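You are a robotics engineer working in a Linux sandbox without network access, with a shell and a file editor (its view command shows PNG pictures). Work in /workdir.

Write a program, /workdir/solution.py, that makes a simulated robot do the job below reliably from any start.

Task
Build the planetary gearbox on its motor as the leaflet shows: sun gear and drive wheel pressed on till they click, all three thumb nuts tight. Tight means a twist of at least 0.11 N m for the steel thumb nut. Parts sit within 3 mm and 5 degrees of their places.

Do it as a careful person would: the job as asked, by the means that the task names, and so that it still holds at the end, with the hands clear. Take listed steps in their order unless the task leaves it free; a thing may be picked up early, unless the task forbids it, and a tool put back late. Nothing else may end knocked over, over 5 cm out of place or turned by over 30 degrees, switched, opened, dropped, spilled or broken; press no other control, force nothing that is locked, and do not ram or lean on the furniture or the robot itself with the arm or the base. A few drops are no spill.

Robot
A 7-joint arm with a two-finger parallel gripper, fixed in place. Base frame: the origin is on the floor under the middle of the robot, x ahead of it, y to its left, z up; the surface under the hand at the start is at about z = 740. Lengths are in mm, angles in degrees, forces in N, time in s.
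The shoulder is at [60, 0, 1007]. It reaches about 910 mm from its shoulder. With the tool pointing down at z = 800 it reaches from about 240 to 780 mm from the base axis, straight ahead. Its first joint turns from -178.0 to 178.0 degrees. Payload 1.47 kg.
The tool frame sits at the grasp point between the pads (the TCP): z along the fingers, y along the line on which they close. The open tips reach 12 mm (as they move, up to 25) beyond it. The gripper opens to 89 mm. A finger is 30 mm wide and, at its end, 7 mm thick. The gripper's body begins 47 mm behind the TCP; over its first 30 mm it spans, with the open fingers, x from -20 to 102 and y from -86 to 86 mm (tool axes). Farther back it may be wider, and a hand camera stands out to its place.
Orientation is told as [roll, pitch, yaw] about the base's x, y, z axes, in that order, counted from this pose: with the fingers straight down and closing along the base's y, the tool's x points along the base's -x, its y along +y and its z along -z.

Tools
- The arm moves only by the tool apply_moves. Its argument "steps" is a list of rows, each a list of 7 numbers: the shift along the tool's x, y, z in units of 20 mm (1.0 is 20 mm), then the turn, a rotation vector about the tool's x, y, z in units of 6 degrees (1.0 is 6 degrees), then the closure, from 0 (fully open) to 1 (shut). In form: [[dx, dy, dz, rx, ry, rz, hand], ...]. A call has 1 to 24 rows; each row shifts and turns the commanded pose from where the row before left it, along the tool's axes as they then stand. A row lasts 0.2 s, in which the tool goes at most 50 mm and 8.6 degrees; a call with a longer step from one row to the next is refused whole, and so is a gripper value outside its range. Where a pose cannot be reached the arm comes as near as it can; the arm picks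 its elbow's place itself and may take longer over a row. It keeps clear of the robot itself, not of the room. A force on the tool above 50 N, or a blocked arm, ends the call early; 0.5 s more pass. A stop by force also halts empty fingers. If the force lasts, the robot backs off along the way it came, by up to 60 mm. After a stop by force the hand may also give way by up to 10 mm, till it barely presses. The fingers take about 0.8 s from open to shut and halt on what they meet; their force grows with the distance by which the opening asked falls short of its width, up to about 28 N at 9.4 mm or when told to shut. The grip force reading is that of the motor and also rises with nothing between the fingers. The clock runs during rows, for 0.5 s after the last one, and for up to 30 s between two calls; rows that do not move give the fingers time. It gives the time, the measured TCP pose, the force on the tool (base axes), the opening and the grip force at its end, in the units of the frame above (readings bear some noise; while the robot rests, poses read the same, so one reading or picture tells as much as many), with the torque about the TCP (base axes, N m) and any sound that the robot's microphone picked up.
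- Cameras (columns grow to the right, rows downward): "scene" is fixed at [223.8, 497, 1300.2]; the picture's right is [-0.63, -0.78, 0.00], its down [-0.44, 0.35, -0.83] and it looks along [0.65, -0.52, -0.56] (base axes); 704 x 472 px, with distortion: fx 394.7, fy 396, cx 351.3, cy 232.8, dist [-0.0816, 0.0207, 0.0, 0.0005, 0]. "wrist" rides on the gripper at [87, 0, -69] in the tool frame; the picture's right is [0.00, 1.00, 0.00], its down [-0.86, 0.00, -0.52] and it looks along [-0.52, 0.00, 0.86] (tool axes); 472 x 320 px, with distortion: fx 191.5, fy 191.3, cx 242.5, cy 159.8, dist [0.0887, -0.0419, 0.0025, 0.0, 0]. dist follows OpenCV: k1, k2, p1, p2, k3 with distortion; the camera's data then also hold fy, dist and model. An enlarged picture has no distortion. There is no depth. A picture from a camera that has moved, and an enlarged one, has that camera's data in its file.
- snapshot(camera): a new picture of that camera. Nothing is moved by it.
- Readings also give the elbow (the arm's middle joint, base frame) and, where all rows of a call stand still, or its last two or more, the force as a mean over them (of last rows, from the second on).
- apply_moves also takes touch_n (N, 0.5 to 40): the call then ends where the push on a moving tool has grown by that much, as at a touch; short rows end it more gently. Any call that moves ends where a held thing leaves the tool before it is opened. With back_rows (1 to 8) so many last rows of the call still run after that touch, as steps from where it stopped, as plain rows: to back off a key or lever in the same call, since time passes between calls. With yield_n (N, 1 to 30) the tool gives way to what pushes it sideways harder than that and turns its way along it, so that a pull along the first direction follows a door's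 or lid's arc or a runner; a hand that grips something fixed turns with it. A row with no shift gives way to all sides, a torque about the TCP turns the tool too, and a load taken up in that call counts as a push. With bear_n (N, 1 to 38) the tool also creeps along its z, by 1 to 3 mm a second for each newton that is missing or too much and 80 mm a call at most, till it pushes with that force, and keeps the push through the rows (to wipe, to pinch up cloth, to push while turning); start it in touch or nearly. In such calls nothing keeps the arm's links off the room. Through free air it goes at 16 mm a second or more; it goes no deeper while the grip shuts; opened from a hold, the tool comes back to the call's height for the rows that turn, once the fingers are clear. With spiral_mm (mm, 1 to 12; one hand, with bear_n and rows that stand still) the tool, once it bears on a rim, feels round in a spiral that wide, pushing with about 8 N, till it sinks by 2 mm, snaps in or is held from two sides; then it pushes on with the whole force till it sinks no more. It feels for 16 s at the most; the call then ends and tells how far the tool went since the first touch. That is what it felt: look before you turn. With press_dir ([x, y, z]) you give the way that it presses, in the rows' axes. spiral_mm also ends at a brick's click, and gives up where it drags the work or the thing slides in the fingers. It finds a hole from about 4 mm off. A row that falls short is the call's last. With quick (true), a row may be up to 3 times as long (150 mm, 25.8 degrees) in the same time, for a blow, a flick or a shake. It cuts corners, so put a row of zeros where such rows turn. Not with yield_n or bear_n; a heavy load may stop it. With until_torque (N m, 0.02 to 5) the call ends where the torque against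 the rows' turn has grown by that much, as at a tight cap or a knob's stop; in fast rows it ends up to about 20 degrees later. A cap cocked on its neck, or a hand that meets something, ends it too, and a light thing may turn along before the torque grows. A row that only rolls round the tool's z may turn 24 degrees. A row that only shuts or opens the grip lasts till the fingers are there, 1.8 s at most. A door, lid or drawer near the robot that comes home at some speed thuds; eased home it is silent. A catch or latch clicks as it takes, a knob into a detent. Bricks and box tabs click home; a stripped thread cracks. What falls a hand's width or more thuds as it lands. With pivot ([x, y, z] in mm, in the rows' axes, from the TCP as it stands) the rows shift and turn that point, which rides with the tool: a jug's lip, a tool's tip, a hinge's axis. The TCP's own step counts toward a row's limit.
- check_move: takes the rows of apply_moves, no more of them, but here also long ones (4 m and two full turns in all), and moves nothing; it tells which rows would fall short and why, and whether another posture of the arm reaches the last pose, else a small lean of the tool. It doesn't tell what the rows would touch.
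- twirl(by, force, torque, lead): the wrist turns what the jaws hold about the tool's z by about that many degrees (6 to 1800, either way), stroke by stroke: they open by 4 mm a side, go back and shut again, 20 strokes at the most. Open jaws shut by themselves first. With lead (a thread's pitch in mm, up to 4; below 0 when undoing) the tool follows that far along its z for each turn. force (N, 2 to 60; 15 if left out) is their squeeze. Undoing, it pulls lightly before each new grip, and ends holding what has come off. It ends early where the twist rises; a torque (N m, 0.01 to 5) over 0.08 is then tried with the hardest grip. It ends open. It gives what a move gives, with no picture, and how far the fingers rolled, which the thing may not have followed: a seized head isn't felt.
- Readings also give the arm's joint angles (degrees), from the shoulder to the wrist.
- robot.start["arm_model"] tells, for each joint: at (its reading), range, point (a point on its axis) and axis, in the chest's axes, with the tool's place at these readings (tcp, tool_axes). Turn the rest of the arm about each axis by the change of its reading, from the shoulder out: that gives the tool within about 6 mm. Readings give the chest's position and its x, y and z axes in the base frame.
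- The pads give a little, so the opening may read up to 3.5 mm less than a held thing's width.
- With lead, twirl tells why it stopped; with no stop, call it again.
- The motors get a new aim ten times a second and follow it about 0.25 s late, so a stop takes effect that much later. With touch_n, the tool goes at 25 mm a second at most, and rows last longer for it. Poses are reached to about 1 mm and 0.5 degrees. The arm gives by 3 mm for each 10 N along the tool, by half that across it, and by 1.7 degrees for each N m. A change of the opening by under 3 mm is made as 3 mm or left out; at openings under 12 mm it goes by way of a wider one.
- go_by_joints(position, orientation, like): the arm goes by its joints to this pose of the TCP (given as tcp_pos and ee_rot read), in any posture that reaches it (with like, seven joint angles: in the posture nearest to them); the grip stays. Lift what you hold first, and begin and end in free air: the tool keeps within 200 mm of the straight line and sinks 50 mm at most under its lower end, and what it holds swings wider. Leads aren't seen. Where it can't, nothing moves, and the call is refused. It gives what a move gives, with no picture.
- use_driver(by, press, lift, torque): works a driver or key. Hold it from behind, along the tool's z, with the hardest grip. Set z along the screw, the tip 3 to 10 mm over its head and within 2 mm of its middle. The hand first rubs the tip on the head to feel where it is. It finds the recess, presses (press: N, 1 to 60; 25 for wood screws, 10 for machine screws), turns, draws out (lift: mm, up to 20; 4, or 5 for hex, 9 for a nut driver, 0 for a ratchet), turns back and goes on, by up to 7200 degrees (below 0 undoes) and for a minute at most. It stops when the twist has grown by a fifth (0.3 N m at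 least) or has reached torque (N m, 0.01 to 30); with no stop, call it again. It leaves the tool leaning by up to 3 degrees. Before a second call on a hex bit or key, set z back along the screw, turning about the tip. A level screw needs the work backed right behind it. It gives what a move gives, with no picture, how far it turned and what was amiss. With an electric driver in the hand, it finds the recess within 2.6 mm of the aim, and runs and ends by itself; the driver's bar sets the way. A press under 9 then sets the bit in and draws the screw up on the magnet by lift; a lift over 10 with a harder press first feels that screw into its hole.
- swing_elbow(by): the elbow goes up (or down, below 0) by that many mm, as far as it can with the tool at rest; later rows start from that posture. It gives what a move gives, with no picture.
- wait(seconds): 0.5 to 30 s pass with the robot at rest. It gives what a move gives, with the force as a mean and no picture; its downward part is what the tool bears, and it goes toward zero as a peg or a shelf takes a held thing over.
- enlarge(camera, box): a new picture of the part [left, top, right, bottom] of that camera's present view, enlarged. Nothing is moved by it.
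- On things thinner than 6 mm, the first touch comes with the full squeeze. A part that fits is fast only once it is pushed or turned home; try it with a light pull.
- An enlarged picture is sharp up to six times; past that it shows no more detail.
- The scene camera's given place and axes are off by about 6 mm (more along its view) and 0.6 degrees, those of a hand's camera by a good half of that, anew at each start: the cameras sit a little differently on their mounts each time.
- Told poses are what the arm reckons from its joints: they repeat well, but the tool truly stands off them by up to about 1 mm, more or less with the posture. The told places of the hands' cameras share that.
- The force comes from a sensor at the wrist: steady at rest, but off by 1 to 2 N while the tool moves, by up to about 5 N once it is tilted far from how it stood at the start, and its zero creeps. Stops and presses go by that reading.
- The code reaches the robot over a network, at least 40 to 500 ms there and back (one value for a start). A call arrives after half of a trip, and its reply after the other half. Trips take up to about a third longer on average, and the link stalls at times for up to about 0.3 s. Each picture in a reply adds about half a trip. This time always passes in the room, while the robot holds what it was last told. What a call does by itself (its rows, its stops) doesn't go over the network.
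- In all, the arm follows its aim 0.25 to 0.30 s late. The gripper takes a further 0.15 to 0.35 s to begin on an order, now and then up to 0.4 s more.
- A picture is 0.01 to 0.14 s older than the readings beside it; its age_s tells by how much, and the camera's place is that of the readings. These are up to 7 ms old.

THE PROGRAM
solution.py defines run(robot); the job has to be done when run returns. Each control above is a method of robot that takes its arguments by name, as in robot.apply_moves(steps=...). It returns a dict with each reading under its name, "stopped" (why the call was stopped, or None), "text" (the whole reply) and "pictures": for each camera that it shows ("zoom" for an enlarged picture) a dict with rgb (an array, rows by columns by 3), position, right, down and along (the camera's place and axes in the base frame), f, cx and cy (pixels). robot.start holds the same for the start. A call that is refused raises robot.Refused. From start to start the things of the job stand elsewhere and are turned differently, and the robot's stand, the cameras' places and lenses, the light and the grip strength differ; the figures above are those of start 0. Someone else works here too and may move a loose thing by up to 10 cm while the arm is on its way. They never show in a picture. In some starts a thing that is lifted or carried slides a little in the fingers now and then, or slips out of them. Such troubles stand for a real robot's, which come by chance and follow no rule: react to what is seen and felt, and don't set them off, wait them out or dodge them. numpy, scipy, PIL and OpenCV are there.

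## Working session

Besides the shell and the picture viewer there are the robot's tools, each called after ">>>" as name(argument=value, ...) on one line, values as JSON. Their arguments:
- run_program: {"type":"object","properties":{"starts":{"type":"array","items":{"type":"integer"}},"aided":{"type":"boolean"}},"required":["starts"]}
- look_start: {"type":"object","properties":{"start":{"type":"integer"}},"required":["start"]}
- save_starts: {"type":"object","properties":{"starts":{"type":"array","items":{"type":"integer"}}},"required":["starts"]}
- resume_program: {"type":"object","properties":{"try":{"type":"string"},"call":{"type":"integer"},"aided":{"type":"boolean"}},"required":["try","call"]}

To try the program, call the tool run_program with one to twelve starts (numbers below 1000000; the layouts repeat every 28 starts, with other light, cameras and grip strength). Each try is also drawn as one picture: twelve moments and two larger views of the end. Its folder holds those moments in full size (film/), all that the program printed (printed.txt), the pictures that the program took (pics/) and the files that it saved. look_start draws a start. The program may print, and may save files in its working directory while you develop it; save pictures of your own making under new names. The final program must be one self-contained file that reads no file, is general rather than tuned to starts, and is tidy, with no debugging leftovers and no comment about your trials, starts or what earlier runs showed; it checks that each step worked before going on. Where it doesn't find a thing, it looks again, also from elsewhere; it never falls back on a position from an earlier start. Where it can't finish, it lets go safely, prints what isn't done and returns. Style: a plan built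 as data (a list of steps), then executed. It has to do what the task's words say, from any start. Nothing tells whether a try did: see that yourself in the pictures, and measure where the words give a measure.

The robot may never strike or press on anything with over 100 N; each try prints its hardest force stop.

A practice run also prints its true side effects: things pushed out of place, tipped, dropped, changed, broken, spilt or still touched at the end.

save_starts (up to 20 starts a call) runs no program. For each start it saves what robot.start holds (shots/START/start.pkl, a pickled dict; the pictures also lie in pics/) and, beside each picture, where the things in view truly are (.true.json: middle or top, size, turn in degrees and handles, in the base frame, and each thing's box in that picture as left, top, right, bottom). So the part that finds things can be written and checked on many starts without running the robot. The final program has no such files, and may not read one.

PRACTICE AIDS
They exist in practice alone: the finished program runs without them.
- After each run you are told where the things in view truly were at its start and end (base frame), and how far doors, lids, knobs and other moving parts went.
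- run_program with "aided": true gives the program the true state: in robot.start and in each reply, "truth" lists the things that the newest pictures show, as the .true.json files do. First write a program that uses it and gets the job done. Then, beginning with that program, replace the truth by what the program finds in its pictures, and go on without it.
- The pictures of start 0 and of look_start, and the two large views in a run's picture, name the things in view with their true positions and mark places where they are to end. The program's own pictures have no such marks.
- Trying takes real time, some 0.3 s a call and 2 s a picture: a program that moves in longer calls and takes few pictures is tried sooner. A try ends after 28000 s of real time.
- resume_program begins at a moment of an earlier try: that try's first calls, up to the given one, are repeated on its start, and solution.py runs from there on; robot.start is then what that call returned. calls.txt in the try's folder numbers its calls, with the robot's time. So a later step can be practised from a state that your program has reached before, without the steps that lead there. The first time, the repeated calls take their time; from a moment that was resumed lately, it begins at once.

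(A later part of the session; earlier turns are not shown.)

```bash
cd /workdir; sed -n 1,290p src/g_build.py
```

```text
# ---------------------------------------------------------------------------------------------- the builder

PICK_HOVER = 45.0
SEAT_HOVER = 25.0
CARRY_HEIGHT = 44.0
APPROACH_SLACK = 10.0
RELEASE_SLACK = 5.0
LEAST_CLEARANCE = 1.0
LEAST_SPARE_REACH = 9.0
TILTS = (-22, -11, 0, 12, 25, 38, 50, 62)       # those at which the hand stays clear of the table
# Tilts of the hand with the part's place along its x: at the fingers' lower corner, then at the upper one.
RELAYS = ((0, 0), (12, -11), (20, -11), (28, -11), (35, -11), (42, -11), (-12, 11), (48, -11), (-22, 11), (55, -11),
          (0, -11), (-12, -11), (12, 11), (20, 11), (28, 11), (35, 11))
UNFIT = -100.0                                  # the merit of a pose that has no room
RISKY = -20.0                                   # that of one which may meet something unseen
SPINS = (0, -5, 5, -10, 10)                     # by which a part may have turned since it was seen
SEAT_TOLERANCE = 1.5
SETTLE_FORCE = 10.0
PRESS_FORCES = (24.0, 34.0)
THREAD_PITCH = 1.0
STROKE_LIMIT = 150.0
TWISTS = (0.16, 0.145, 0.13, 0.12)              # N m; the later ones are for fingers that slip before the first


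@dataclass
class Grasp:
    """A way to take a part from the table."""
    width: float
    holding: np.ndarray     # the tool's pose in the part's frame
    direct: bool = False    # whether the part can be put in that way
    swing: float = 0.0      # else, by how much the tool's tilt changes before it is set down again


class Builder:
    def __init__(self, robot, plan):
        self.arm = Arm(robot)
        self.camera = Camera(robot, self.arm)
        self.bench = Bench(self.arm, self.camera, [MOTOR] + [step.shape for step in plan])
        self.held = None        # the part in the hand, with its pose in the tool's frame
        self.misses = []        # the tool's poses at which a grasp failed

    def prepare(self):
        """Finds the motor and the parts, and calibrates the camera."""
        arm, bench = self.arm, self.bench
        azimuth = arm.azimuth(arm.pose[:3, 3])
        azimuth -= 20 * np.sign(azimuth)
        arm.unwind(bench.stations(azimuth)[0])
        bench.survey(KINDS, azimuth)
        if bench.lacks(MOTOR):
            bench.survey(KINDS, azimuth + 19)
        if bench.lacks(MOTOR):
            raise Trouble("the motor was not found")
        bench.calibrate()
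        bench.survey(KINDS, arm.azimuth(bench.motor.pose[:3, 3]))

    # ------------------------------------------------------------------------------------- choosing grasps

    def in_range(self, tool):
        above = raised(tool, self.bench.table + TRAVEL_HEIGHT - tool[2, 3])
        return (abs(self.arm.wrist_turn(tool)) < WRIST_LIMIT
                and min(self.arm.spare_reach(tool), self.arm.spare_reach(above)) > LEAST_SPARE_REACH)

    def merit(self, tool, room):
        """How good a pose is; `room` gives the hand's clearance there."""
        if not self.in_range(tool):
            return 10 * UNFIT
        clearance = room()
        return min(clearance, 6.0) - (self.arm.wrist_turn(tool) / 110) ** 2 + UNFIT * (clearance < LEAST_CLEARANCE)

    def table_merit(self, grasp, part):
        """The merit of a grasp on a part that is on the table."""
        bench, tool = self.bench, part.pose @ grasp.holding
        wide, narrow = hand_at(grasp.width + APPROACH_SLACK), hand_at(grasp.width + 3)

        def room():
            others = [thing for thing in bench.things if thing is not part] + bench.built
            free = min(bench.clearance(tool, wide, others) - 2, bench.leaflet_clearance(tool, wide, part))
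            own = 1.0 if has_fallen(part.pose) or grasp.swing else min(bench.clearance(tool, hand, [part]) for hand in (wide, narrow))
            return free if own > 0.9 else min(free, own - 1)

        risks = [part.shape in bench.falls and bench.leaflet_clearance(tool, wide, part, gap=0) < 0]
        risks += [apart(miss, tool) < 20 and np.linalg.norm(turn_of(inverse(miss) @ tool)) < 25 for miss in self.misses]
        return self.merit(tool, room) + RISKY * sum(risks)

    def seat_of(self, step, guide=None):
        """Where the step's part belongs; a planet gear is turned so that it meshes with the sun gear."""
        bench = self.bench
        guide = (guide or bench.in_stack(step.guide)).pose
        mesh = wrap(yaw_of(guide) - yaw_of(bench.in_stack(SUN).pose), 30) if step.shape is PLANET else 0.0
        return upright((*guide[:2, 3], bench.motor.pose[2, 3]), yaw_of(guide)) @ step.seat @ upright(yaw=mesh)

    def best_seating(self, step, holding):
        """Of the equal ways to seat a part that is held like this, the best as (merit, its spin)."""
        def merit(spin):
            tool = self.seat_of(step) @ upright((0, 0, step.stop + 0.5), spin) @ holding
            return self.merit(tool, lambda: min(self.bench.clearance(tool, hand_at(step.grip.width + slack), self.bench.stack)
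                                                for slack in (0, RELEASE_SLACK)))

        return max((merit(spin), spin) for spin in every(step.shape.period or 15))

    def choose_grasp(self, step, part):
        """The best grasp in which the part can be put in; else one in which it can be set down better, or None."""
        grip, period = step.grip, step.shape.period
        seatings = np.array([self.best_seating(step, grip.holding(turn))[0] if period else 0 for turn in grip.turns])
        seatings = np.minimum(seatings - min(seatings.max(), 0), 0)
        direct = [(seating, Grasp(grip.width, grip.holding(turn + spin), True))
                  for turn, seating in zip(grip.turns, seatings) for spin in every(period or 360)]
        first = self.righting_grasps(part) if has_fallen(part.pose) else [] if is_askew(part.pose) else [direct]
        best = UNFIT / 2, None
        for options in chain(first, self.relay_grasps(grip, part)):
            best = max([best] + [(bonus + self.table_merit(grasp, part), grasp) for bonus, grasp in options],
                       key=lambda option: option[0])
            if best[0] > RISKY / 2:
                break
        return best[1]

    def relay_grasps(self, grip, part):
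        """Groups of grasps, the easiest first, in which a part can be taken to a better place."""
        shape, lean, ground = part.shape, lean_of(part.pose), part.shape.lowest(part.pose)
        level = upright((*part.middle[:2], ground), bearing(part.pose[:2, 2]))
        if not has_fallen(part.pose):
            level = raised(upright(transform(part.pose, (0, 0, grip.tips)), yaw_of(part.pose)), -grip.tips)
            higher = [shape.height - 7] if shape is RING else [grip.tips + 2.5] * (shape.radius < 11)
            grips = [replace(grip, tips=tips, turns=every(5)) for tips in [grip.tips] + higher]
        elif lean > INVERTED_LEAN:
            grips = [Grip(2 * shape.radius, shape.height - 6, turns=every(5))]
        else:
            turns = [side + skew for side in (0, 180) for skew in range(-20, 21, 5)]
            grips = [Grip(width, part.middle[2] - ground - depth, turns=np.add(turns, turn))
                     for width, turn in ((2 * shape.radius, 0), (shape.height + 2, 90)) for depth in (4, 1.5)]
        for tilt, shift in RELAYS:
            usable = [other for other in (replace(other, shift=shift) for other in grips)
                      if hand_at(other.width).lowest(level @ other.holding(0, tilt)) > self.bench.table + 0.2]
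            yield [(-0.2 * other.tips, Grasp(other.width, inverse(part.pose) @ level @ other.holding(turn, tilt)))
                   for other in usable for turn in other.turns]

    def righting_grasps(self, part):
        """Groups of grasps across a fallen part, those first that let it be turned up farthest and set down softest."""
        shape, lean, ground = part.shape, lean_of(part.pose), part.shape.lowest(part.pose)
        width, top_side = 2 * shape.radius - 0.3, bearing(part.pose[:2, 2])
        waist = transform(part.pose, (0, 0, shape.waist))
        waist[2] = max(waist[2], ground + 6.5)
        hand, groups = hand_at(width), []
        for tilt, way, along in product(TILTS, (1, -1), (-8, -5, -2, 1, 4)):
            swing = np.clip(tilt + way * lean, TILTS[0], TILTS[-1]) - tilt
            headings = every(20) if lean > INVERTED_LEAN else [top_side + 90 - 90 * way]
            tools = [tool_pose(waist, heading, tilt) @ pose((-along, 0, 3.5 - tip_length(width))) for heading in headings]
            if swing and hand.lowest(tools[0]) > ground + 0.7:
                grasps = [Grasp(width, inverse(part.pose) @ tool, swing=swing) for tool in tools]
                end = tool_pose((0, 0, 0), 0, tilt + swing)
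                drop = max(0.0, shape.lowest(end @ inverse(grasps[0].holding)) - hand.lowest(end))
                cost = (lean - abs(swing)) / 6 + drop / 4 + (abs(tilt) + abs(tilt + swing)) / 100
                groups.append((cost, [(0, grasp) for grasp in grasps]))
        return [options for _, options in sorted(groups, key=lambda group: group[0])]

    # ------------------------------------------------------------------------------------------ fetching

    def next_part(self, shape, near):
        """The loose part of this kind to take next; if none is known, it is looked for from a place outward."""
        bench = self.bench
        if bench.lacks(shape):
            bench.look_at(near, [shape])
        for offset in (0, 19, -10):
            if not bench.of_kind(shape):
                bench.survey([shape], self.arm.azimuth(near) + offset)
            if not bench.of_kind(shape):
                bench.mirages.clear()
                bench.falls.setdefault(shape, near)
        if not bench.of_kind(shape):
            raise Trouble(f"no {shape.name} was found")
        return min(bench.of_kind(shape), key=lambda part: has_fallen(part.pose))

    def fetch(self, step):
        """Takes the step's part from the table, so that it can be put in."""
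        arm, bench, shape = self.arm, self.bench, step.shape
        place = bench.motor.pose[:3, 3]
        for _ in range(16):
            part = self.next_part(shape, place)
            place = bench.ground(part.middle)
            part.pose = shape.laid(part.pose, place)
            grasp = self.choose_grasp(step, part)
            if not grasp:
                bench.forget(part)
                continue
            arm.set_opening(grasp.width + APPROACH_SLACK)
            bench.travel(raised(part.pose @ grasp.holding, PICK_HOVER))
            if not self.confirm(part, place) or self.table_merit(grasp, part) < UNFIT:
                continue
            if not self.take(part, grasp):
                self.misses.append(part.pose @ grasp.holding)
                bench.look_at(place, [kind for kind in KINDS[1:] if kind in bench.wanted])
                continue
            bench.things.remove(part)
            if grasp.direct:
                return
            self.set_down(grasp.swing)
        raise Trouble(f"the {shape.name} could not be taken")

    def confirm(self, part, place):
        """Measures a loose part from close by; tells whether it lies as expected."""
        bench, camera, shape = self.bench, self.camera, part.shape
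        fallen = shape in bench.falls
        view = camera.aim_at(part.middle, shape.radius + 14 + 8 * fallen)
        self.arm.aim = camera.tool_at(view.told)
        seen = search(view, shape, place, 10 + 6 * fallen, [camera.fingers(view)] + bench.blockers(place),
                      fallen=fallen, before=part)
        if not seen or seen.quality < (FAIR_FIT if has_fallen(seen.pose) else GOOD_FIT):
            bench.forget(part)
            return False
        expected, period = part.pose, 1 if has_fallen(seen.pose) and shape is not CARRIER else shape.period or 1
        part.pose = max((seen.pose @ upright(yaw=spin) for spin in every(period)), key=lambda frame: frame[:3, 0] @ expected[:3, 0])
        return apart(expected, part.pose) < 4 and np.linalg.norm(turn_of(inverse(expected) @ part.pose)) < 8

    def take(self, part, grasp):
        """Goes down to the part and grips it; tells whether that worked."""
        arm, tool = self.arm, part.pose @ grasp.holding
        way = arm.line(raised(tool, 2), step=5) + arm.line(tool, step=1, start=raised(tool, 2))
        if not arm.follow(way, touch_n=4) and arm.pose[2, 3] > tool[2, 3] + 0.3:
            arm.follow(arm.line(raised(arm.aim, tool[2, 3] - arm.pose[2, 3]), step=0.5), touch_n=4)
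        if arm.pose[2, 3] < tool[2, 3] + (1.5 if grasp.direct else 5):
            arm.grip(0, rest=1)
            if abs(arm.opening - grasp.width + 1) < (3 if grasp.direct else 8):
                arm.held_width = arm.opening
                self.held = Found(part.shape, inverse(arm.pose) @ part.pose)
                if not grasp.direct or self.look_at_held(part) > FAIR_FIT:
                    return True
        self.let_go(grasp.width + APPROACH_SLACK, PICK_HOVER)
        return False

    def look_at_held(self, standing=None):
        """Measures how the part sits between the pads, and tells how well it shows.

        `standing` is the part as it was seen before the pads centred it, if it has not been lifted since.
        """
        shape, camera = self.held.shape, self.camera
        view = camera.aim_at(shape.middle(self.arm.pose @ self.held.pose), shape.radius + 8)
        tool = camera.tool_at(view.told)
        guess, spins = tool @ self.held.pose, (0,)
        if standing:
            guess = shifted(standing.pose, -transform(inverse(tool), standing.middle)[1] * tool[:3, 1])
            spins = SPINS if shape.period else spins
        seen = fit(view, shape, guess, [camera.fingers(view)], (2, 1, 0.02), (0.02, 0.02, 5), yaw_of(tool), spins)
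        self.held = replace(seen, pose=inverse(tool) @ seen.pose)
        return seen.quality

    def has_slid(self):
        """Looks at the held part again; tells whether it has moved between the pads."""
        before = self.held
        if self.look_at_held() > 0.62 * before.quality and np.linalg.norm(self.held.pose[:3, 3] - before.pose[:3, 3]) < 1.2:
            return False
        self.held = before
        return True

    def lowest(self, tool):
        """The height of the lowest point of the hand and the held part."""
        return min(self.held.shape.lowest(tool @ self.held.pose), hand_at(round(self.arm.opening)).lowest(tool))

    def carry(self, target):
        """Takes the held part to the target: slowly and low, as long as the motor is not in the way."""
        arm, bench, hand = self.arm, self.bench, hand_at(round(self.arm.opening))

        def lifted(tool, height):
            return raised(tool, max(0.0, height - self.lowest(tool)))

        def beside_motor(tool):
            return (apart(tool, bench.motor.pose) > MOTOR.radius + max(self.held.shape.radius, 30) + 5
                    and bench.clearance(tool, hand, bench.stack) > 8)

        start = lifted(arm.aim, bench.table + CARRY_HEIGHT)
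        way = arm.swing(arm.placed((*target[:2, 3], start[2, 3]), start), start, step=18)
        low = [start] + list(takewhile(beside_motor, way))
        turn = arm.swing(arm.placed(low[-1][:3, 3], target), low[-1])
        low += takewhile(beside_motor, turn)
        if len(low) <= len(way) + len(turn):
            height = max(lifted(tool, bench.stack_top + 10)[2, 3] for tool in (low[-1], target))
            up, over = (raised(tool, height - tool[2, 3]) for tool in (low[-1], target))
            low += arm.line(up, start=low[-1]) + [up] + arm.swing(over, up, step=25)
        arm.go(arm.line(start, step=15) + low[1:] + arm.line(target, step=15, start=low[-1]))

    def set_down(self, swing=0.0):
        """Puts the held part on a free place of the table, with the tool's tilt changed by `swing`."""
        arm, bench, shape = self.arm, self.bench, self.held.shape
        grasp, options = Grasp(round(arm.opening), inverse(self.held.pose), swing=swing), []
        for rank, spot in enumerate(bench.free_spots(arm.pose[:3, 3])):
            tools = [tool_pose(spot, arm.azimuth(spot) + turn, tilt_of(arm.aim) + swing) for turn in range(-150, 151, 15)]
            parts = [Found(shape, shape.laid(tool @ self.held.pose, spot)) for tool in tools]
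            merit, part = max(((self.table_merit(grasp, part), part) for part in parts), key=lambda option: option[0])
            options.append((0.3 * rank - merit, rank, part))
```

```bash
cd /workdir; sed -n 290,545p src/g_build.py; cat hook.py
```

```text
            options.append((0.3 * rank - merit, rank, part))
        for _, _, part in sorted(options)[:3]:
            tool = part.pose @ grasp.holding
            tool = raised(tool, bench.table - self.lowest(tool))
            self.carry(raised(tool, CARRY_HEIGHT))
            arm.follow(arm.line(raised(tool, 10), step=5) + arm.line(raised(tool, -5), step=1.2, start=raised(tool, 10)), touch_n=3)
            if arm.pose[2, 3] < tool[2, 3] + 10:
                break
        self.let_go(grasp.width + APPROACH_SLACK, PICK_HOVER)
        if lean_of(part.pose) < 45:
            part.pose = shape.laid(upright(yaw=yaw_of(part.pose)), (*part.middle[:2], bench.table))
        part.handled = has_fallen(part.pose)
        bench.things.append(part)

    def let_go(self, opening, rise):
        self.arm.grip(opening, rest=1)
        self.held = None
        self.arm.follow(self.arm.line(raised(self.arm.aim, rise), step=12), rest=1)
        self.arm.aim = self.arm.pose

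    # ---------------------------------------------------------------------------------------- putting in

    def measure(self, thing, **options):
        """Where the motor or a part on it shows now."""
        camera = self.camera
        view = camera.aim_at(thing.middle, min(thing.shape.radius + 8, 54))
        blockers = [camera.fingers(view)] + [(other.shape, other.pose) for other in self.bench.stack if other is not thing]
        if self.held:
            blockers.append((self.held.shape, camera.tool_at(view.told) @ self.held.pose))
        spins = SPINS if thing.shape in (CARRIER, SUN, PLANET) else (0,)
        return fit(view, thing.shape, thing.pose, blockers, spins=spins, **options)

    def follow_gears(self):
        """Notes how the carrier and the sun gear have turned on the motor."""
        bench = self.bench
        for shape, riders in ((CARRIER, (CARRIER, PLANET)), (SUN, (SUN,))):
            gear = bench.in_stack(shape)
            seen = self.measure(gear)
            if seen.quality > GOOD_FIT:
                turn = gear.pose @ upright(yaw=yaw_of(seen.pose) - yaw_of(gear.pose)) @ inverse(gear.pose)
                for thing in bench.built:
                    thing.pose = turn @ thing.pose if thing.shape in riders else thing.pose

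    def put_in(self, step, wary):
        """Takes the held part to its seat and slides it on; gives the seat, or None if it has to be gripped anew."""
        arm, bench = self.arm, self.bench
        spin = upright(yaw=self.best_seating(step, inverse(self.held.pose))[1])
        seat = self.seat_of(step) @ spin
        hover = max(step.entry + SEAT_HOVER, bench.stack_top + 10 - seat[2, 3])
        above = raised(seat, hover) @ inverse(self.held.pose)
        try:
            self.carry(above)
            for _ in range(3):
                if self.has_slid() and wary:
                    break
                guide = self.measure(bench.in_stack(step.guide))
                arm.aim = self.camera.tool_at(guide.view.told)
                if guide.quality > FAIR_FIT:
                    seat = self.seat_of(step, guide) @ spin
                arm.go(arm.line(raised(seat, step.entry + 6) @ inverse(self.held.pose), step=10))
                if self.slide_on(step, seat):
                    return seat
                arm.go(arm.line(raised(arm.aim, hover - self.gap(seat)), step=10))
                if step.shape is PLANET:
                    self.follow_gears()
            self.set_down()
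            return None
        except Dropped:
            if apart(arm.pose, above) < 40 and self.fell_on(step, seat, above):
                return seat
            raise

    def fell_on(self, step, seat, above):
        """Tells whether a part that has left the fingers over its seat has gone on by itself."""
        self.let_go(step.grip.width + RELEASE_SLACK, max(0.0, above[2, 3] - self.arm.aim[2, 3]))
        self.arm.go(self.arm.line(above))
        return any(self.shows_at(step, raised(seat, gap)) for gap in np.arange(0, step.entry + 2, 2 * SEAT_TOLERANCE))

    def gap(self, seat):
        """How high the held part is over its seat."""
        return (self.arm.pose @ self.held.pose)[2, 3] - seat[2, 3]

    def lower(self, step, seat):
        """Lowers the held part till it touches; gives the gap that is left."""
        arm = self.arm
        arm.follow(arm.line(raised(arm.aim, step.stop - 3 - self.gap(seat)), step=1.5), touch_n=5)
        if arm.opening < arm.held_width - 3:
            raise Dropped
        return self.gap(seat)

    def slide_on(self, step, seat):
        """Lowers the held part, and feels round where it is held up; tells whether it is on."""
        deep = step.stop + SEAT_TOLERANCE
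        for _ in range(3):
            gap = self.lower(step, seat)
            if gap < deep:
                break
            self.arm.follow([], rest=6, bear_n=8, spiral_mm=2.5)
            if not deep < self.gap(seat) < gap - 1.5:
                break
        return self.gap(seat) < max(deep, step.entry - 5)

    # ---------------------------------------------------------------------------------------- taking home

    def push(self, step, seat, force=0.0):
        """Touches the part's top with the finger tips and pushes on it; gives its height over the seat."""
        arm = self.arm
        tool = seat @ step.push.holding(yaw_of(arm.aim) - yaw_of(seat))
        arm.grip(step.push.width)
        arm.go(arm.line(raised(tool, step.entry + 3), step=10))
        touched = arm.follow(arm.line(raised(tool, -4), step=1.5), touch_n=4)
        if touched and force:
            arm.follow([], rest=12, bear_n=force)
        height = arm.pose[2, 3] - tool[2, 3]
        arm.follow(arm.line(raised(arm.aim, 0.7 * force + 8), step=8))
        arm.go(arm.line(seat @ raised(step.grip.holding(yaw_of(tool) - yaw_of(seat)), PICK_HOVER)))
        return height

    def shows_at(self, step, where):
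        self.arm.grip(60)
        seen = self.measure(Found(step.shape, where), shift=(0.3, 0.3, 3), widths=(2, 1.2, 0.7, 0.4, 0.3, 0.3))
        return seen.quality > GOOD_FIT and abs(seen.pose[2, 3] - where[2, 3]) < SEAT_TOLERANCE

    def settle(self, step, seat):
        """Lets go of a part that slides home, and helps it down if need be; tells whether it is home."""
        down = self.held and self.gap(seat) < SEAT_TOLERANCE and not step.stop
        self.let_go(step.grip.width + RELEASE_SLACK, PICK_HOVER)
        if down and self.shows_at(step, seat):
            return True
        height = self.push(step, seat, SETTLE_FORCE)
        if height > SEAT_TOLERANCE:
            self.take_back(step, raised(seat, height))
        elif height < -2 * SEAT_TOLERANCE:
            raise Dropped
        return height <= SEAT_TOLERANCE

    def grip_at(self, step, where):
        """Grips a part that is over its seat; tells whether that worked."""
        grasp = Grasp(step.grip.width, step.grip.holding(yaw_of(self.arm.aim) - yaw_of(where)), True)
        self.arm.grip(grasp.width + RELEASE_SLACK)
        return self.take(Found(step.shape, where), grasp)

    def take_back(self, step, where):
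        """Draws off a part that is not home."""
        arm = self.arm
        if not self.grip_at(step, where) or arm.follow(arm.line(raised(arm.aim, step.entry + SEAT_HOVER), step=3), touch_n=15):
            self.let_go(step.grip.width + RELEASE_SLACK, PICK_HOVER)
            raise Trouble(f"the {step.shape.name} sticks, and is not known to be home")

    def press(self, step, seat):
        """Lets go of the part and presses it on till it clicks.  One that goes down silently is upside down."""
        arm, shape = self.arm, step.shape
        self.let_go(step.grip.width + RELEASE_SLACK, shape.height + 5)
        for force in PRESS_FORCES:
            height = self.push(step, seat, force)
            if arm.clicked and height < SEAT_TOLERANCE + 1:
                return True
        self.take_back(step, raised(seat, max(height, 0.0)))
        if height < step.stop:
            self.held.pose = self.held.pose @ pose((0, 0, shape.height), (180, 0, 0))
            self.bench.falls[shape] = seat[:3, 3]
            self.set_down()
        return False

    def screw(self, step, seat):
        """Turns the held nut down its stud, stroke by stroke, till it takes the twist."""
        arm, opening = self.arm, step.grip.width + RELEASE_SLACK
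        if not (self.held or self.grip_at(step, raised(seat, self.push(step, seat)))):
            raise Dropped
        gap, twists, down, tight = self.gap(seat), list(TWISTS), False, False
        self.held, arm.held_width = None, 0.0
        for _ in range(18):
            if not down:
                bearing_on, by = raised(arm.aim, -0.8), arm.wrist_turn(arm.aim) + STROKE_LIMIT
                down = bool(arm.follow([arm.aim, bearing_on] + arm.roll(by, 23.5, bearing_on), until_torque=0.07))
                gap = max(0.0, gap - THREAD_PITCH * by / 360)
            elif arm.follow(arm.roll(72, 3), until_torque=twists.pop(0)):
                arm.follow(arm.roll(6, 2))
                tight = True
                break
            elif not twists:
                break
            else:
                down = False
            arm.grip(opening)
            back = arm.roll(arm.wrist_turn(arm.aim) - STROKE_LIMIT * (not down), 23.5)
            arm.follow(back + [raised(seat, gap) @ step.grip.holding(yaw_of(back[-1]) - yaw_of(seat))])
            arm.grip(0)
        self.let_go(opening, PICK_HOVER)
        if not tight or not (self.shows_at(step, seat) or abs(self.push(step, seat)) < SEAT_TOLERANCE + 1):
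            raise Trouble(f"the {step.shape.name} is not tight on its seat")
        return True

    # ------------------------------------------------------------------------------------------ the steps

    def perform(self, step):
        """Does one step of the plan, and tries again after a slip."""
        bench = self.bench
        self.misses.clear()
        if step.shape is PLANET:
            self.follow_gears()
        for attempt in range(8):
            try:
                if not self.held:
                    self.fetch(step)
                self.arm.clicked = False
                seat = self.put_in(step, wary=attempt < 4)
                if seat is not None and getattr(self, step.finish)(step, seat):
                    bench.built.append(Found(step.shape, seat))
                    bench.wanted.remove(step.shape)
                    return
            except Dropped:
                self.after_drop(step)
        raise Trouble(f"the {step.shape.name} would not go in")

    def after_drop(self, step):
        """Looks for the part that fell."""
        arm, bench = self.arm, self.bench
        place = bench.falls[step.shape] = arm.pose[:3, 3]
        bench.mirages.clear()
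        self.let_go(step.grip.width + RELEASE_SLACK, PICK_HOVER)
        bench.look_at(place, [step.shape])
        bench.survey([step.shape], arm.azimuth(place))

    def retire(self):
        """Sets down what is held and takes the hand clear."""
        arm, bench = self.arm, self.bench
        if self.held:
            with suppress(Dropped):
                arm.follow(arm.line(raised(arm.aim, max(0.0, bench.stack_top + 10 - self.lowest(arm.aim))), step=6))
                self.set_down()
        if arm.closure > 0 and arm.reading["grasp_force"] > 5:
            self.let_go(arm.opening + RELEASE_SLACK, PICK_HOVER)
        bench.travel(bench.stations(arm.azimuth(arm.aim[:3, 3]))[0])
        arm.grip(FULL_OPENING)


def run(robot):
    builder = Builder(robot, PLAN)
    done = 0
    try:
        builder.prepare()
        for step in PLAN:
            builder.perform(step)
            done += 1
        print("The gearbox is built.")
    except (Trouble, robot.Refused) as trouble:
        print(f"Stopped: {trouble}.  Not done:", ", ".join(step.shape.name for step in PLAN[done:]))
    try:
        builder.retire()
    except (Trouble, robot.Refused) as trouble:
        print(f"The hand could not be taken clear: {trouble}.")
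"""Dev-only logging around gb."""
import gb, pickle, time, json, numpy as np, cv2, sys, os
from gb import *
LOG=[];N=[0];T0=time.time()
def f1(a,n=1): return '['+' '.join(f'{x:.{n}f}' for x in np.ravel(a))+']'
STD=('stopped','text','clock','tcp_pos','ee_rot','ft_force','wrist_torque','gripper_width','grasp_force','joint angles','elbow',"joints allow a turn about the tool's z of",'chest position','chest axes','truth','pictures','mean force')
FORCE={'at':None}
class Spy:
    def __init__(s,robot): s.r=robot;s.start=robot.start;s.Refused=robot.Refused;s.n=0;s.truth=None;s.log=open('log.txt','w',buffering=1)
    def __getattr__(s,name):
        def call(**kw):
            s.n+=1
            if name=='apply_moves' and FORCE['at'] is not None:
                for row in kw['steps']:
                    if -3<FORCE['at']<=0: row[6]=FORCE['closure']
                    FORCE['at']-=1
                if FORCE['at']<=-3: FORCE['at']=None
            try: r=getattr(s.r,name)(**kw)
            except s.r.Refused as e: say(f'#{s.n} {name} REFUSED {e}');raise
            if r.get('truth'): s.truth=r['truth']
            if 'tcp_pos' in r:
                k={a:b for a,b in kw.items() if a not in('steps','position','orientation','like')}
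                ex={a:b for a,b in r.items() if a not in STD and not a.startswith('stop')}
                say(f"#{s.n} t{r['clock']:.0f} {name.replace('apply_moves','mv')}{len(kw.get('steps',[])) or ''} {k or ''} P{f1(r['tcp_pos'])} R{f1(r['ee_rot'])} F{f1(r.get('mean force',r['ft_force']))} T{f1(r['wrist_torque'],2)} w{r['gripper_width']} g{r['grasp_force']} J3 {r['joint angles'][2]:.0f} {'STOP '+r['stopped'].replace('the force on the tool changed by as much as was asked','touch').split('; the commanded')[0].replace('stopped in ','') if r['stopped'] else ''} {ex or ''}")
            elif name=='check_move': say(f"#{s.n} check {r['text']}")
            return r
        return call
SPY=[None];RAW={}
def say(*a): print(*a,file=SPY[0].log if SPY[0] else sys.stdout)
def overlay(view,shape,where,blockers=(),k=1,im=None):
    if im is None: im=cv2.resize((view.image**2).round().astype(np.uint8),None,fx=k,fy=k,interpolation=cv2.INTER_CUBIC)
    s=Sight(view,shape,lambda n:inverse(view.camera)@where,list(blockers));m=s.match(None,0.4)
    ok=(np.abs(s.misfit(None,m))<0.15+0.5/m[4])&(m[3]>0.1)
    for u,o in zip(view.pixels(transform(where,m[0])),ok):
        cv2.circle(im,tuple(int(round(((v+.5)*k-.5)*16)) for v in u),9,(0,255,0) if o else (255,0,255),-1,cv2.LINE_AA,4)
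    return im
def spy(robot,pictures=True):
    s=SPY[0]=Spy(robot);os.makedirs('v',exist_ok=True)
    enl=Camera.enlarge
    def enlarge(self,box):
        v=enl(self,box);v.id=s.n;self.last=v
        if pictures: pickle.dump(dict(rgb=(v.image**2).round().astype(np.uint8),told=v.told,camera=v.camera,f=v.focal,c=v.centre,tool=self.tool_at(v.told),aim=self.arm.aim,w=self.arm.opening),open(f'v/{s.n:04d}.pkl','wb'))
        return v
    Camera.enlarge=enlarge
    fit0=RAW['fit']=gb.fit;search0=gb.search;depth=[0]
    def report(tag,views,shape,r,blockers,guess=None):
        if r is None: say(f'   {tag} {shape.name} v{[v.id for v in views]} none');return
        say(f'   {tag} {shape.name} v{[v.id for v in views]} {f1(r.pose[:3,3],2)} yaw {yaw_of(r.pose):.1f} lean {lean_of(r.pose):.0f} q {r.quality:.2f} n {r.extent:.0f}'+('' if guess is None else f' d{f1(r.pose[:3,3]-guess[:3,3],2)} {wrap(yaw_of(r.pose)-yaw_of(guess)):.1f}'))
        LOG.append(dict(tag=tag,ids=[v.id for v in views],shape=shape.name,pose=r.pose,q=r.quality,blockers=[(b.name if isinstance(b,Shape) else b.opening,w) for b,w in blockers]))
        pickle.dump(LOG,open('fits.pkl','wb'))
    def fit(view,shape,guess,blockers=(),*a,**k):
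        r=fit0(view,shape,guess,blockers,*a,**k)
        if not depth[0]: report('fit',[view],shape,r,blockers,guess)
        return r
    def search(view,shape,position,reach,blockers=(),*a,**k):
        depth[0]+=1
        try: r=search0(view,shape,position,reach,blockers,*a,**k)
        finally: depth[0]-=1
        report('search',[view],shape,r,blockers);return r
    gb.fit=fit;gb.search=search
    return s
def loadview(run,i):
    d=pickle.load(open(f'{run}/v/{i:04d}.pkl','rb'))
    t=d['told'];v=View(dict(rgb=d['rgb'],f=d['f'],cx=d['c'][0],cy=d['c'][1],right=t[:3,0],down=t[:3,1],along=t[:3,2],position=t[:3,3]),d['camera'])
    v.camera=d['camera'];v.id=i;v.tool=d['tool'];v.w=d['w'];return v
def layout(start):
    th={}
    for s in (start%28,):
        for c in['scene','wrist']:
            for t in json.load(open(f'/workdir/shots/{s}/pics/000_{c}.true.json'))['things']: th[(t['name'],tuple(t['centre']))]=t
    return list(th.values())

def checkpoint(B,k):
    r=B.arm.robot;B.arm.robot=B.camera.robot=None
    for t in B.bench.things+B.bench.built: t.view=None
    last=getattr(B.camera,'last',None);B.camera.last=None
    if B.held: B.held.view=None
    rd=B.arm.reading;B.arm.reading={a:b for a,b in rd.items() if a!='pictures'};B.camera.lens=dict(B.camera.lens)
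    pickle.dump(B,open(f'ck_{k}.pkl','wb'));B.arm.robot=B.camera.robot=r
    say(f'=== CHECKPOINT {k} after call {r.n}')
def restore(robot,path,n=0):
    B=pickle.load(open(path,'rb'));B.arm.robot=B.camera.robot=robot;robot.n=n
    S={s.name:s for s in KINDS};b=B.bench
    for t in b.things+b.built+[B.held]*bool(B.held): t.shape=S[t.shape.name]
    b.wanted=[MOTOR]+[st.shape for st in PLAN[len(b.built):]]
    b.falls={S[s.name]:p for s,p in getattr(b,'falls',{}).items()};b.mirages=getattr(b,'mirages',[])
    return B
def evidence(robot,name=None,cams=('scene','wrist')):
    for c in cams:
        r=robot.snapshot(camera=c)
        say('TRUTH',c,[(t['name'],t['centre'],t['yaw'],t['tilt']) for t in r.get('truth',[]) if (name is None or t['name'].endswith(name))])
def truth_near(shape,mid):
    tr=[t for t in (SPY[0].truth or []) if t['name'].endswith(shape.name) and np.linalg.norm(np.array(t['centre'])-mid)<40]
    return min(tr,key=lambda t:np.linalg.norm(np.array(t['centre'])-mid),default=None)
def wrapm(cls,name,after=None,before=None):
    f=getattr(cls,name)
    def g(self,*a,**k):
        if before: before(self,*a,**k)
        r=f(self,*a,**k)
        if after: after(self,r,*a,**k)
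        return r
    setattr(cls,name,g)
def both(*a): say(*a);print(*a)
def watch():
    def held(self,q,standing=None):
        h=self.held;mid=h.shape.middle(self.arm.pose@h.pose);t=truth_near(h.shape,mid)
        say('GRIP' if standing else 'HELD',h.shape.name,f1(h.pose[:3,3],2),'q %.2f'%q,*(('true',f1(np.array(t['centre'])-mid),'tilt',t['tilt']) if t else ()))
    wrapm(Builder,'look_at_held',held)
    def drop(self,step):
        u=self.arm.pose;say('DROP',step.shape.name,'from motor %.0f z %.0f'%(apart(u,self.bench.motor.pose),u[2,3]-740));evidence(self.arm.robot,step.shape.name,('scene',))
        m=self.bench.motor.pose[:3,3];known=[t.middle for t in self.bench.things+self.bench.built if t.shape is step.shape]
        t=[t for t in SPY[0].truth or [] if t['name'].endswith(step.shape.name) and all(np.linalg.norm(np.array(t['centre'])-k)>5 for k in known)]
        both('DROP',step.shape.name,[(f1(np.array(x['centre'])-(*m[:2],740),0),x['tilt']) for x in t])
    wrapm(Builder,'after_drop',before=drop)
    wrapm(Builder,'lower',lambda s,r,step,seat:say('GAP',step.shape.name,'%.2f'%r))
    wrapm(Builder,'push',lambda s,r,step,seat,force=0:say('PUSH',step.shape.name,force,'%.2f'%r,s.arm.clicked))
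    wrapm(Builder,'has_slid',lambda s,r:r and both('SLID',s.held.shape.name))
    wrapm(Builder,'take_back',before=lambda s,step,w:both('TAKEBACK',step.shape.name))
    wrapm(Builder,'shows_at',lambda s,r,step,seat:say('SHOWS',step.shape.name,r))
    wrapm(Builder,'take',lambda s,r,part,g:r or both('MISSED',part.shape.name))
    def conf(s,r,part,place):
        t=truth_near(part.shape,part.middle)
        say('CONFIRM',part.shape.name,r,part in s.bench.things,f1(part.middle),'lean %.0f to %.0f'%(lean_of(part.pose),bearing(part.pose[:2,2])),*(('true',t['centre'],t['tilt'],t['yaw']) if t else ()))
    wrapm(Builder,'confirm',conf)
    wrapm(Builder,'choose_grasp',lambda s,g,step,part:both('NOGRASP',part.shape.name,f1(part.middle-s.bench.motor.pose[:3,3],0),round(lean_of(part.pose))) if not g else say('GRASP',part.shape.name,g.direct,'tilt %.0f swing %.0f wrist %.0f'%(tilt_of(part.pose@g.holding),g.swing,s.arm.wrist_turn(part.pose@g.holding))))
    wrapm(Bench,'note',lambda s,r,f:say('NOTE',f.shape.name,r,f1(f.middle),'lean %.0f q %.2f'%(lean_of(f.pose),f.quality)))
    wrapm(Builder,'fell_on',lambda s,r,step,seat,above:both('FELLON',step.shape.name,r))
    def down(s,r,swing=0):
        if swing: both('TURNED',s.bench.things[-1].shape.name,'%.0f'%swing)
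    wrapm(Builder,'set_down',down)

def force_drops(B,modes,rng,radii=(35,110)):
    """Opens the fingers once in each of these steps: low, high (near the motor) or over the seat."""
    todo=dict(modes);put=Builder.put_in;go=Arm.go;armed=[None,0]
    def put_in(self,step,wary):
        k=[i for i,s in enumerate(PLAN) if s is step][0]
        armed[:]=todo.pop(k,None),0;return put(self,step,wary)
    def go2(self,path):
        mode=armed[0];armed[1]+=1
        if mode and B.held and armed[1]==1+(mode=='seat'):
            armed[0]=None;d=[apart(p@B.held.pose,B.bench.motor.pose) for p in path]
            if mode=='high':
                r0=rng.uniform(*radii);k=next((i for i,x in enumerate(d) if x<r0),int(np.argmin(d)))
            elif mode=='low':
                low=[i for i,p in enumerate(path) if B.lowest(p)<B.bench.table+50];k=int(rng.integers(0,max(1,max(low,default=1)-1)))
            else: k=int(rng.integers(0,len(path)))
            FORCE.update(at=k,closure=max(0,1-(self.opening+7)/89));both('FORCE',mode,B.held.shape.name,'r %.0f'%d[k])
        return go(self,path)
    Builder.put_in=put_in;Arm.go=go2
```

```bash
cd /workdir; ls runs | tail -13; for s in 200 208 203; do echo == $s; d=$(ls -d runs/024_start$s); grep -n -B12 -A14 "FELLON planet carrier" $d/log.txt | cut -c1-220 | head -60; done
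```

```text
023_start199
024_start200
024_start201
024_start202
024_start203
024_start204
024_start205
024_start206
024_start207
024_start208
024_start209
024_start210
024_start211
== 200
151-   fit motor v[112] [597.26 149.72 788.02] yaw -0.1 lean 0 q 0.80 n 236 d[0.17 -0.28 0.00] -0.1
152-FORCE seat planet carrier r 0
153-#113 t102 mv6  P[607.4 144.7 839.4] R[0.5 0.7 172.0] F[0.6 -0.4 1.2] T[0.07 0.10 -0.01] w0.0 g16.8 J3 1 STOP row 6: the held thing left the tool 
154-#114 t103 mv2  P[607.1 145.2 839.4] R[0.1 1.0 172.0] F[0.3 -0.5 3.0] T[0.13 -0.01 -0.01] w44.8 g0.6 J3 2  
155-#115 t105 mv4  P[606.5 144.6 864.2] R[0.2 0.7 172.0] F[0.0 -0.4 0.6] T[0.06 0.01 0.00] w44.8 g0.1 J3 2  
156-#116 t106 mv2  P[603.2 149.2 865.5] R[-0.1 0.1 172.5] F[-0.2 -0.5 0.0] T[0.07 -0.02 0.00] w44.8 g0.2 J3 2  
157-#117 t107 mv1  P[603.2 149.3 865.5] R[-0.1 0.1 172.5] F[-0.2 -0.5 -0.0] T[0.10 -0.03 0.00] w59.5 g0.1 J3 2  
158-   fit planet carrier v[118] [597.71 149.55 787.89] yaw -7.4 lean 0 q 0.49 n 194 d[0.44 -0.17 -0.13] -7.3
159-SHOWS planet carrier False
160-#119 t108 mv1  P[603.2 149.3 865.5] R[-0.1 0.1 172.5] F[-0.2 -0.5 0.0] T[0.08 -0.02 -0.01] w59.5 g0.1 J3 2  
161-   fit planet carrier v[120] [597.16 149.68 787.55] yaw -7.6 lean 0 q 0.51 n 193 d[-0.10 -0.04 -3.48] -7.5
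162-SHOWS planet carrier False
163:FELLON planet carrier False
164-DROP planet carrier from motor 6 z 126
165-TRUTH scene [('planet carrier', [597.0, 150.0, 802.0], 101.0, 0)]
166-DROP planet carrier [('[-0 -0 62]', 0)]
167-#122 t110 mv2  P[603.2 149.3 865.5] R[-0.1 0.1 172.5] F[-0.2 -0.5 0.0] T[0.10 -0.01 0.00] w44.8 g0.1 J3 2  
168-#123 t111 mv5  P[602.8 149.3 910.4] R[-0.1 0.2 172.5] F[0.0 -0.4 0.1] T[0.06 0.00 -0.01] w44.8 g0.0 J3 2  
169-#124 t114 mv9  P[555.1 135.9 930.2] R[0.1 14.9 -165.1] F[0.1 -0.1 0.2] T[0.00 0.06 0.00] w88.9 g0.0 J3 4  
170-   search planet carrier v[131] [523.70 -21.53 744.51] yaw 61.2 lean 0 q 0.24 n 216
171-   search planet carrier v[132] none
172-   search planet carrier v[133] [528.07 -11.26 766.92] yaw 128.9 lean 180 q 0.38 n 178
173-#134 t127 mv7  P[523.6 127.4 1000.6] R[0.2 -0.1 -164.6] F[-0.5 -0.6 0.6] T[0.04 0.01 -0.01] w88.9 g0.1 J3 4  
174-   search planet carrier v[141] [520.00 -26.56 741.60] yaw 56.3 lean 0 q 0.46 n 207
175-   search planet carrier v[142] [587.94 156.57 764.97] yaw -133.0 lean 114 q 0.39 n 37
176-   search planet carrier v[143] [527.33 -14.08 766.92] yaw 120.1 lean 180 q 0.37 n 172
177-#144 t142 mv9  P[591.3 145.7 1000.4] R[0.4 30.8 -164.4] F[0.3 -0.1 -0.0] T[0.00 -0.03 -0.01] w88.9 g0.2 J3 4  
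== 208
118-   fit planet carrier v[80] [646.85 49.38 840.89] yaw 0.0 lean 0 q 0.86 n 187 d[0.04 0.00 -0.00] 0.0
119-HELD planet carrier [-5.23 0.12 23.91] q 0.86 true [-0.8 -0.2 -0.9] tilt 0
120-   fit motor v[81] [646.87 50.36 787.93] yaw -0.2 lean 0 q 0.75 n 225 d[0.10 0.14 0.00] -0.1
121-FORCE seat planet carrier r 0
122-#82 t75 mv6  P[651.5 50.4 821.4] R[-0.1 0.3 171.7] F[0.0 -0.1 0.0] T[0.02 0.00 0.00] w46.8 g0.1 J3 15  
123-#83 t76 mv9 {'touch_n': 5} P[651.4 45.7 819.4] R[0.3 0.2 171.3] F[-0.7 -2.9 1.1] T[0.01 0.05 0.02] w25.9 g23.4 J3 15 STOP row 4: touch 
124-#84 t78 mv2  P[651.3 47.5 819.2] R[0.3 0.2 171.3] F[-0.1 -1.0 0.5] T[0.03 0.00 0.00] w45.4 g0.1 J3 15  
125-#85 t80 mv5  P[650.8 47.6 864.5] R[0.3 0.2 171.3] F[-0.1 -0.3 0.3] T[0.04 -0.01 0.00] w45.4 g0.0 J3 16  
126-#86 t81 mv2  P[651.9 49.4 865.6] R[0.1 0.6 171.8] F[0.1 -0.1 0.0] T[0.02 0.01 0.00] w45.4 g0.0 J3 16  
127-#87 t82 mv1  P[652.0 49.2 865.6] R[-0.4 0.4 171.8] F[-0.1 -0.1 0.3] T[0.03 -0.03 0.00] w60.1 g0.0 J3 16  
128-   fit planet carrier v[88] [647.05 50.75 788.17] yaw 15.5 lean 0 q 0.83 n 194 d[0.17 0.39 0.25] 15.7
129-SHOWS planet carrier True
130:FELLON planet carrier True
131-#89 t84 mv2  P[652.0 49.1 864.6] R[-0.4 0.4 171.8] F[0.1 -0.3 0.3] T[0.06 -0.01 0.00] w43.9 g0.0 J3 16  
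132-#90 t86 mv5  P[651.9 48.8 909.7] R[-0.4 0.4 171.8] F[0.0 -0.1 0.2] T[0.02 0.00 0.00] w43.9 g0.0 J3 16  
133-#91 t87 mv1  P[651.9 48.8 909.7] R[-0.4 0.4 171.8] F[-0.0 -0.1 0.1] T[0.02 0.00 0.00] w35.3 g0.1 J3 16  
134-#92 t90 mv10  P[652.7 49.7 823.7] R[0.4 0.1 171.8] F[-0.1 -0.6 0.1] T[0.09 -0.02 0.00] w35.3 g0.1 J3 14  
135-#93 t92 mv8 {'touch_n': 4} P[653.2 49.5 816.5] R[0.3 0.0 171.8] F[-0.4 -0.5 1.1] T[0.06 0.00 0.01] w34.9 g0.0 J3 14 STOP row 8: touch 
136-#94 t96 mv12 {'bear_n': 10.0} P[654.9 48.2 816.5] R[-0.1 0.0 171.9] F[-3.0 -1.3 9.1] T[0.06 0.10 0.01] w32.0 g0.0 J3 14  
137-#95 t96 mv2  P[652.6 49.6 824.2] R[0.1 0.1 171.9] F[0.0 -0.4 -0.1] T[0.06 0.00 0.00] w34.9 g0.1 J3 14  
138-#96 t98 mv2  P[652.5 49.1 850.2] R[0.1 0.1 171.9] F[0.0 -0.2 -0.1] T[0.03 0.00 0.00] w34.9 g0.1 J3 15  
139-PUSH planet carrier 10.0 -0.25 False
140-=== CHECKPOINT 1 after call 96
141-STEP 1 sun gear
142-GRASP sun gear True tilt 0 swing 0 wrist -4
143-#97 t101 mv16  P[515.2 -117.9 804.7] R[-0.1 0.1 161.2] F[0.0 -0.4 0.0] T[0.05 -0.01 0.00] w26.6 g0.1 J3 6  
144-   search sun gear v[98] [505.25 -114.35 740.12] yaw 10.3 lean 0 q 0.94 n 159
== 203
```

```bash
cd /workdir; d=runs/024_start203; cat $d/printed.txt | cut -c1-200; grep -n -B14 -A22 "SLID output" $d/log.txt | cut -c1-220 | head -70
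```

```text
FORCE low planet gear r 100
FELLON planet gear False
DROP planet gear [('[9 -86 8]', 110)]
TURNED planet gear 84
MISSED planet gear
FORCE low planet gear r 144
FELLON planet gear False
DROP planet gear [('[-57 -87 9]', 0)]
FORCE low ring gear r 312
DROP ring gear [('[-21 -327 15]', 0)]
FORCE seat output carrier r 0
SLID output carrier
DROP output carrier [('[-0 3 93]', 0)]
TROUBLE Trouble('no output carrier was found')
560-   fit output carrier v[504] [728.39 128.12 740.33] yaw 104.0 lean 0 q 0.91 n 116 d[0.15 -0.08 0.00] 0.3
561-GRIP output carrier [-0.67 0.22 48.03] q 0.91 true [-0.1 -0.2 -0.3] tilt 0
562-#505 t861 mv17  P[647.6 51.2 889.0] R[-0.6 0.4 -147.6] F[0.3 0.1 -0.2] T[0.03 0.06 0.01] w8.0 g24.4 J3 8  
563-   fit output carrier v[506] [647.28 51.56 841.11] yaw 122.6 lean 0 q 0.72 n 116 d[-0.08 -0.03 0.00] -0.0
564-HELD output carrier [-0.75 0.19 48.03] q 0.72 true [-0.1 -0.1 -0.9] tilt 0
565-   fit planet carrier v[507] [647.52 50.84 788.12] yaw 121.8 lean 0 q 0.92 n 52 d[0.46 0.30 0.00] -0.9
566-FORCE seat output carrier r 0
567-#508 t863 mv3  P[647.4 50.6 869.8] R[-0.4 0.4 -148.4] F[0.4 0.0 0.1] T[0.04 0.07 0.03] w14.8 g0.1 J3 8  
568-#509 t865 mv10 {'touch_n': 5} P[648.1 50.9 867.6] R[-0.4 0.4 -148.4] F[0.5 0.1 0.7] T[0.01 0.07 0.03] w8.0 g24.5 J3 8 STOP row 5: touch 
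569-GAP output carrier 8.94
570-#510 t882 mv6 {'bear_n': 8, 'spiral_mm': 2.5} P[649.1 50.5 868.0] R[0.0 0.8 -149.6] F[-1.5 -0.3 8.0] T[0.09 0.09 0.05] w7.6 g24.8 J3 7  {'the tool went since the first touch': [0.5, -0.2, 0.3]}
571-#511 t884 mv4  P[647.9 48.8 884.2] R[-0.3 0.1 -148.6] F[0.4 0.0 -0.2] T[0.03 0.08 0.02] w7.6 g24.7 J3 7  
572-   fit output carrier v[512] [648.10 48.87 836.37] yaw 123.5 lean 0 q 0.16 n 117 d[0.49 0.62 0.00] 1.8
573-HELD output carrier [-0.01 -0.07 48.03] q 0.16 true [-0.8 -1.2 -10.1] tilt 2
574:SLID output carrier
575-#513 t886 mv16  P[615.4 118.6 884.6] R[0.3 0.2 -152.3] F[0.4 0.0 0.0] T[0.05 0.07 0.02] w0.0 g20.2 J3 9 STOP row 7: the held thing left the tool 
576-DROP output carrier from motor 75 z 145
577-TRUTH scene [('output carrier', [647.0, 54.0, 833.0], -90.0, 0)]
578-DROP output carrier [('[-0 3 93]', 0)]
579-#515 t888 mv2  P[615.7 118.5 884.9] R[0.3 0.3 -152.3] F[0.4 -0.1 0.1] T[0.04 0.05 0.02] w12.7 g0.0 J3 9  
580-#516 t889 mv5  P[614.9 118.2 930.3] R[0.3 0.3 -152.3] F[0.6 -0.1 0.1] T[0.06 0.10 0.02] w12.7 g0.0 J3 9  
581-#517 t892 mv8  P[566.5 108.5 929.5] R[-0.1 15.0 -168.0] F[0.3 0.1 0.2] T[0.02 0.07 0.03] w88.8 g0.0 J3 8  
582-   search output carrier v[524] none
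583-#525 t899 mv7  P[529.1 100.8 999.9] R[0.2 0.1 -167.9] F[-0.4 -0.1 0.4] T[0.06 0.06 0.03] w88.8 g0.1 J3 8  
584-#532 t903 mv9  P[598.4 114.8 999.4] R[-0.1 31.0 -168.0] F[0.7 0.1 0.3] T[0.06 0.04 0.04] w88.8 g0.0 J3 8  
585-#539 t908 mv14  P[554.8 -240.4 1000.0] R[0.0 31.2 154.2] F[-0.1 -0.1 0.4] T[0.02 0.05 0.01] w88.8 g0.1 J3 -11  
586-   search output carrier v[546] [651.77 33.11 765.59] yaw 36.4 lean 118 q 0.26 n 137
587-#547 t916 mv9  P[491.7 -210.5 1000.4] R[0.0 0.1 154.2] F[-0.0 0.5 0.0] T[-0.01 0.09 0.03] w88.8 g0.0 J3 -11  
588-   search output carrier v[554] none
589-#555 t924 mv21  P[369.1 367.6 999.9] R[0.1 -0.1 -130.1] F[0.2 0.6 0.1] T[-0.04 0.09 0.03] w88.8 g0.1 J3 26  
590-   search output carrier v[562] [601.91 86.11 760.79] yaw 1.6 lean 118 q 0.55 n 168
591-NOTE output carrier True [586.1 86.1 752.4] lean 118 q 0.55
592-GRASP output carrier False tilt 62 swing -84 wrist -9
593-#563 t932 mv2  P[369.1 367.6 999.9] R[0.1 -0.2 -130.1] F[0.5 0.4 0.1] T[-0.01 0.08 0.03] w48.9 g0.0 J3 26  
594-#564 t933 go_by_joints  P[368.1 368.2 999.8] R[0.1 -0.2 -130.1] F[0.7 0.6 0.2] T[-0.05 0.11 0.02] w48.9 g0.0 J3 26  
595-#565 t938 mv18  P[584.7 85.8 821.2] R[0.1 62.0 -179.7] F[0.0 0.1 0.4] T[0.03 0.08 0.03] w48.9 g0.0 J3 123  
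596-   search output carrier v[566] [604.66 75.59 760.79] yaw -54.6 lean 118 q 0.21 n 133
```

```bash
cd /workdir; cp -r src tmp/src_v4; cat ed.py; cat dev_force.py; cat resume.py; cat summ.py
```

```text
def sub(path,old,new,count=1):
    path='/workdir/'+path
    s=open(path).read()
    assert old in s,(path,old)
    open(path,'w').write(s.replace(old,new,count))
def between(path,a,b,new):
    path='/workdir/'+path
    s=open(path).read();i=s.index(a);j=s.index(b,i) if b else len(s)
    open(path,'w').write(s[:i]+new+s[j:])
import sys; sys.path.insert(0,'/workdir')
import gb,hook,traceback
from gb import *
from hook import say,f1
def run(robot):
    robot=hook.spy(robot);hook.watch()
    B=Builder(robot,PLAN);arm=B.arm;b=B.bench;cam=B.camera
    rng=np.random.default_rng(int(abs(robot.start['tcp_pos'][0]*100+robot.start['tcp_pos'][1]*7)))
    hook.force_drops(B,dict(zip(map(int,rng.permutation(13)),['low']*4+['seat']*3)),rng)
    try:
        B.prepare()
        for t in b.things: say('THING',t.shape.name,f1(t.pose[:3,3]),'%.2f'%t.quality)
        for k,st in enumerate(PLAN):
            hook.checkpoint(B,k);say('STEP',k,st.shape.name)
            B.perform(st)
        hook.checkpoint(B,13);B.retire()
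        print('done')
    except Exception as e:
        print('TROUBLE',repr(e)[:100]);say(traceback.format_exc());hook.evidence(robot)
import sys
run,k=sys.argv[1],int(sys.argv[2]);last=int(sys.argv[3]) if len(sys.argv)>3 else 13
n=[int(l.split()[-1]) for l in open(f'/workdir/runs/{run}/log.txt') if l.startswith(f'=== CHECKPOINT {k} ')][0]
s=open('/workdir/dev_run.py').read()
s=s.replace("B=Builder(robot,PLAN)",f"B=hook.restore(robot,'/workdir/runs/{run}/ck_{k}.pkl',{n})").replace("B.prepare()","pass").replace("enumerate(PLAN)",f"list(enumerate(PLAN))[{k}:{last}]")
open('/workdir/solution.py','w').write(s);print(run,n)
import sys,re,glob
for d in sorted(glob.glob(f'/workdir/runs/{sys.argv[1]}_*')):
    L=open(d+'/log.txt').read().split('\n');out=[];cur=''
    for l in L:
        w=l.split()
        if not w: continue
        if w[0]=='STEP': out.append(cur);cur=w[1]+':'
        elif w[0]=='GRASP' and 'False' in l: cur+=' relay'
        elif w[0]=='GRIP': cur+=' q'+re.search(r'q (\S+)',l).group(1).lstrip('0')
        elif w[0]=='HELD' and 'q ' in l: cur+='/'+re.search(r'q (\S+)',l).group(1).lstrip('0')
        elif w[0]=='GAP': cur+=' g%.1f'%float(w[-1])
        elif w[0]=='PUSH': cur+=' p%.1f%s'%(float(w[-2]),'c'*(w[-1]=='True'))
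        elif w[0]=='SHOWS': cur+=' S' if w[-1]=='True' else ' s-'
        elif w[0] in('DROP','SLID','MISSED','TAKEBACK','TURNED'): cur+=' '+w[0]
        elif w[0]=='CONFIRM' and 'False' in l: cur+=' conf-'
        elif 'spiral' in l: cur+=' SPIRAL'
        elif 'until_torque' in l and 'STOP' in l and "0.07" not in l.split('}')[0]: cur+=' T'+re.search(r' T\[\S+ \S+ (\S+)\]',l).group(1)
    print(d[-9:],' | '.join(out[1:]+[cur]))
```

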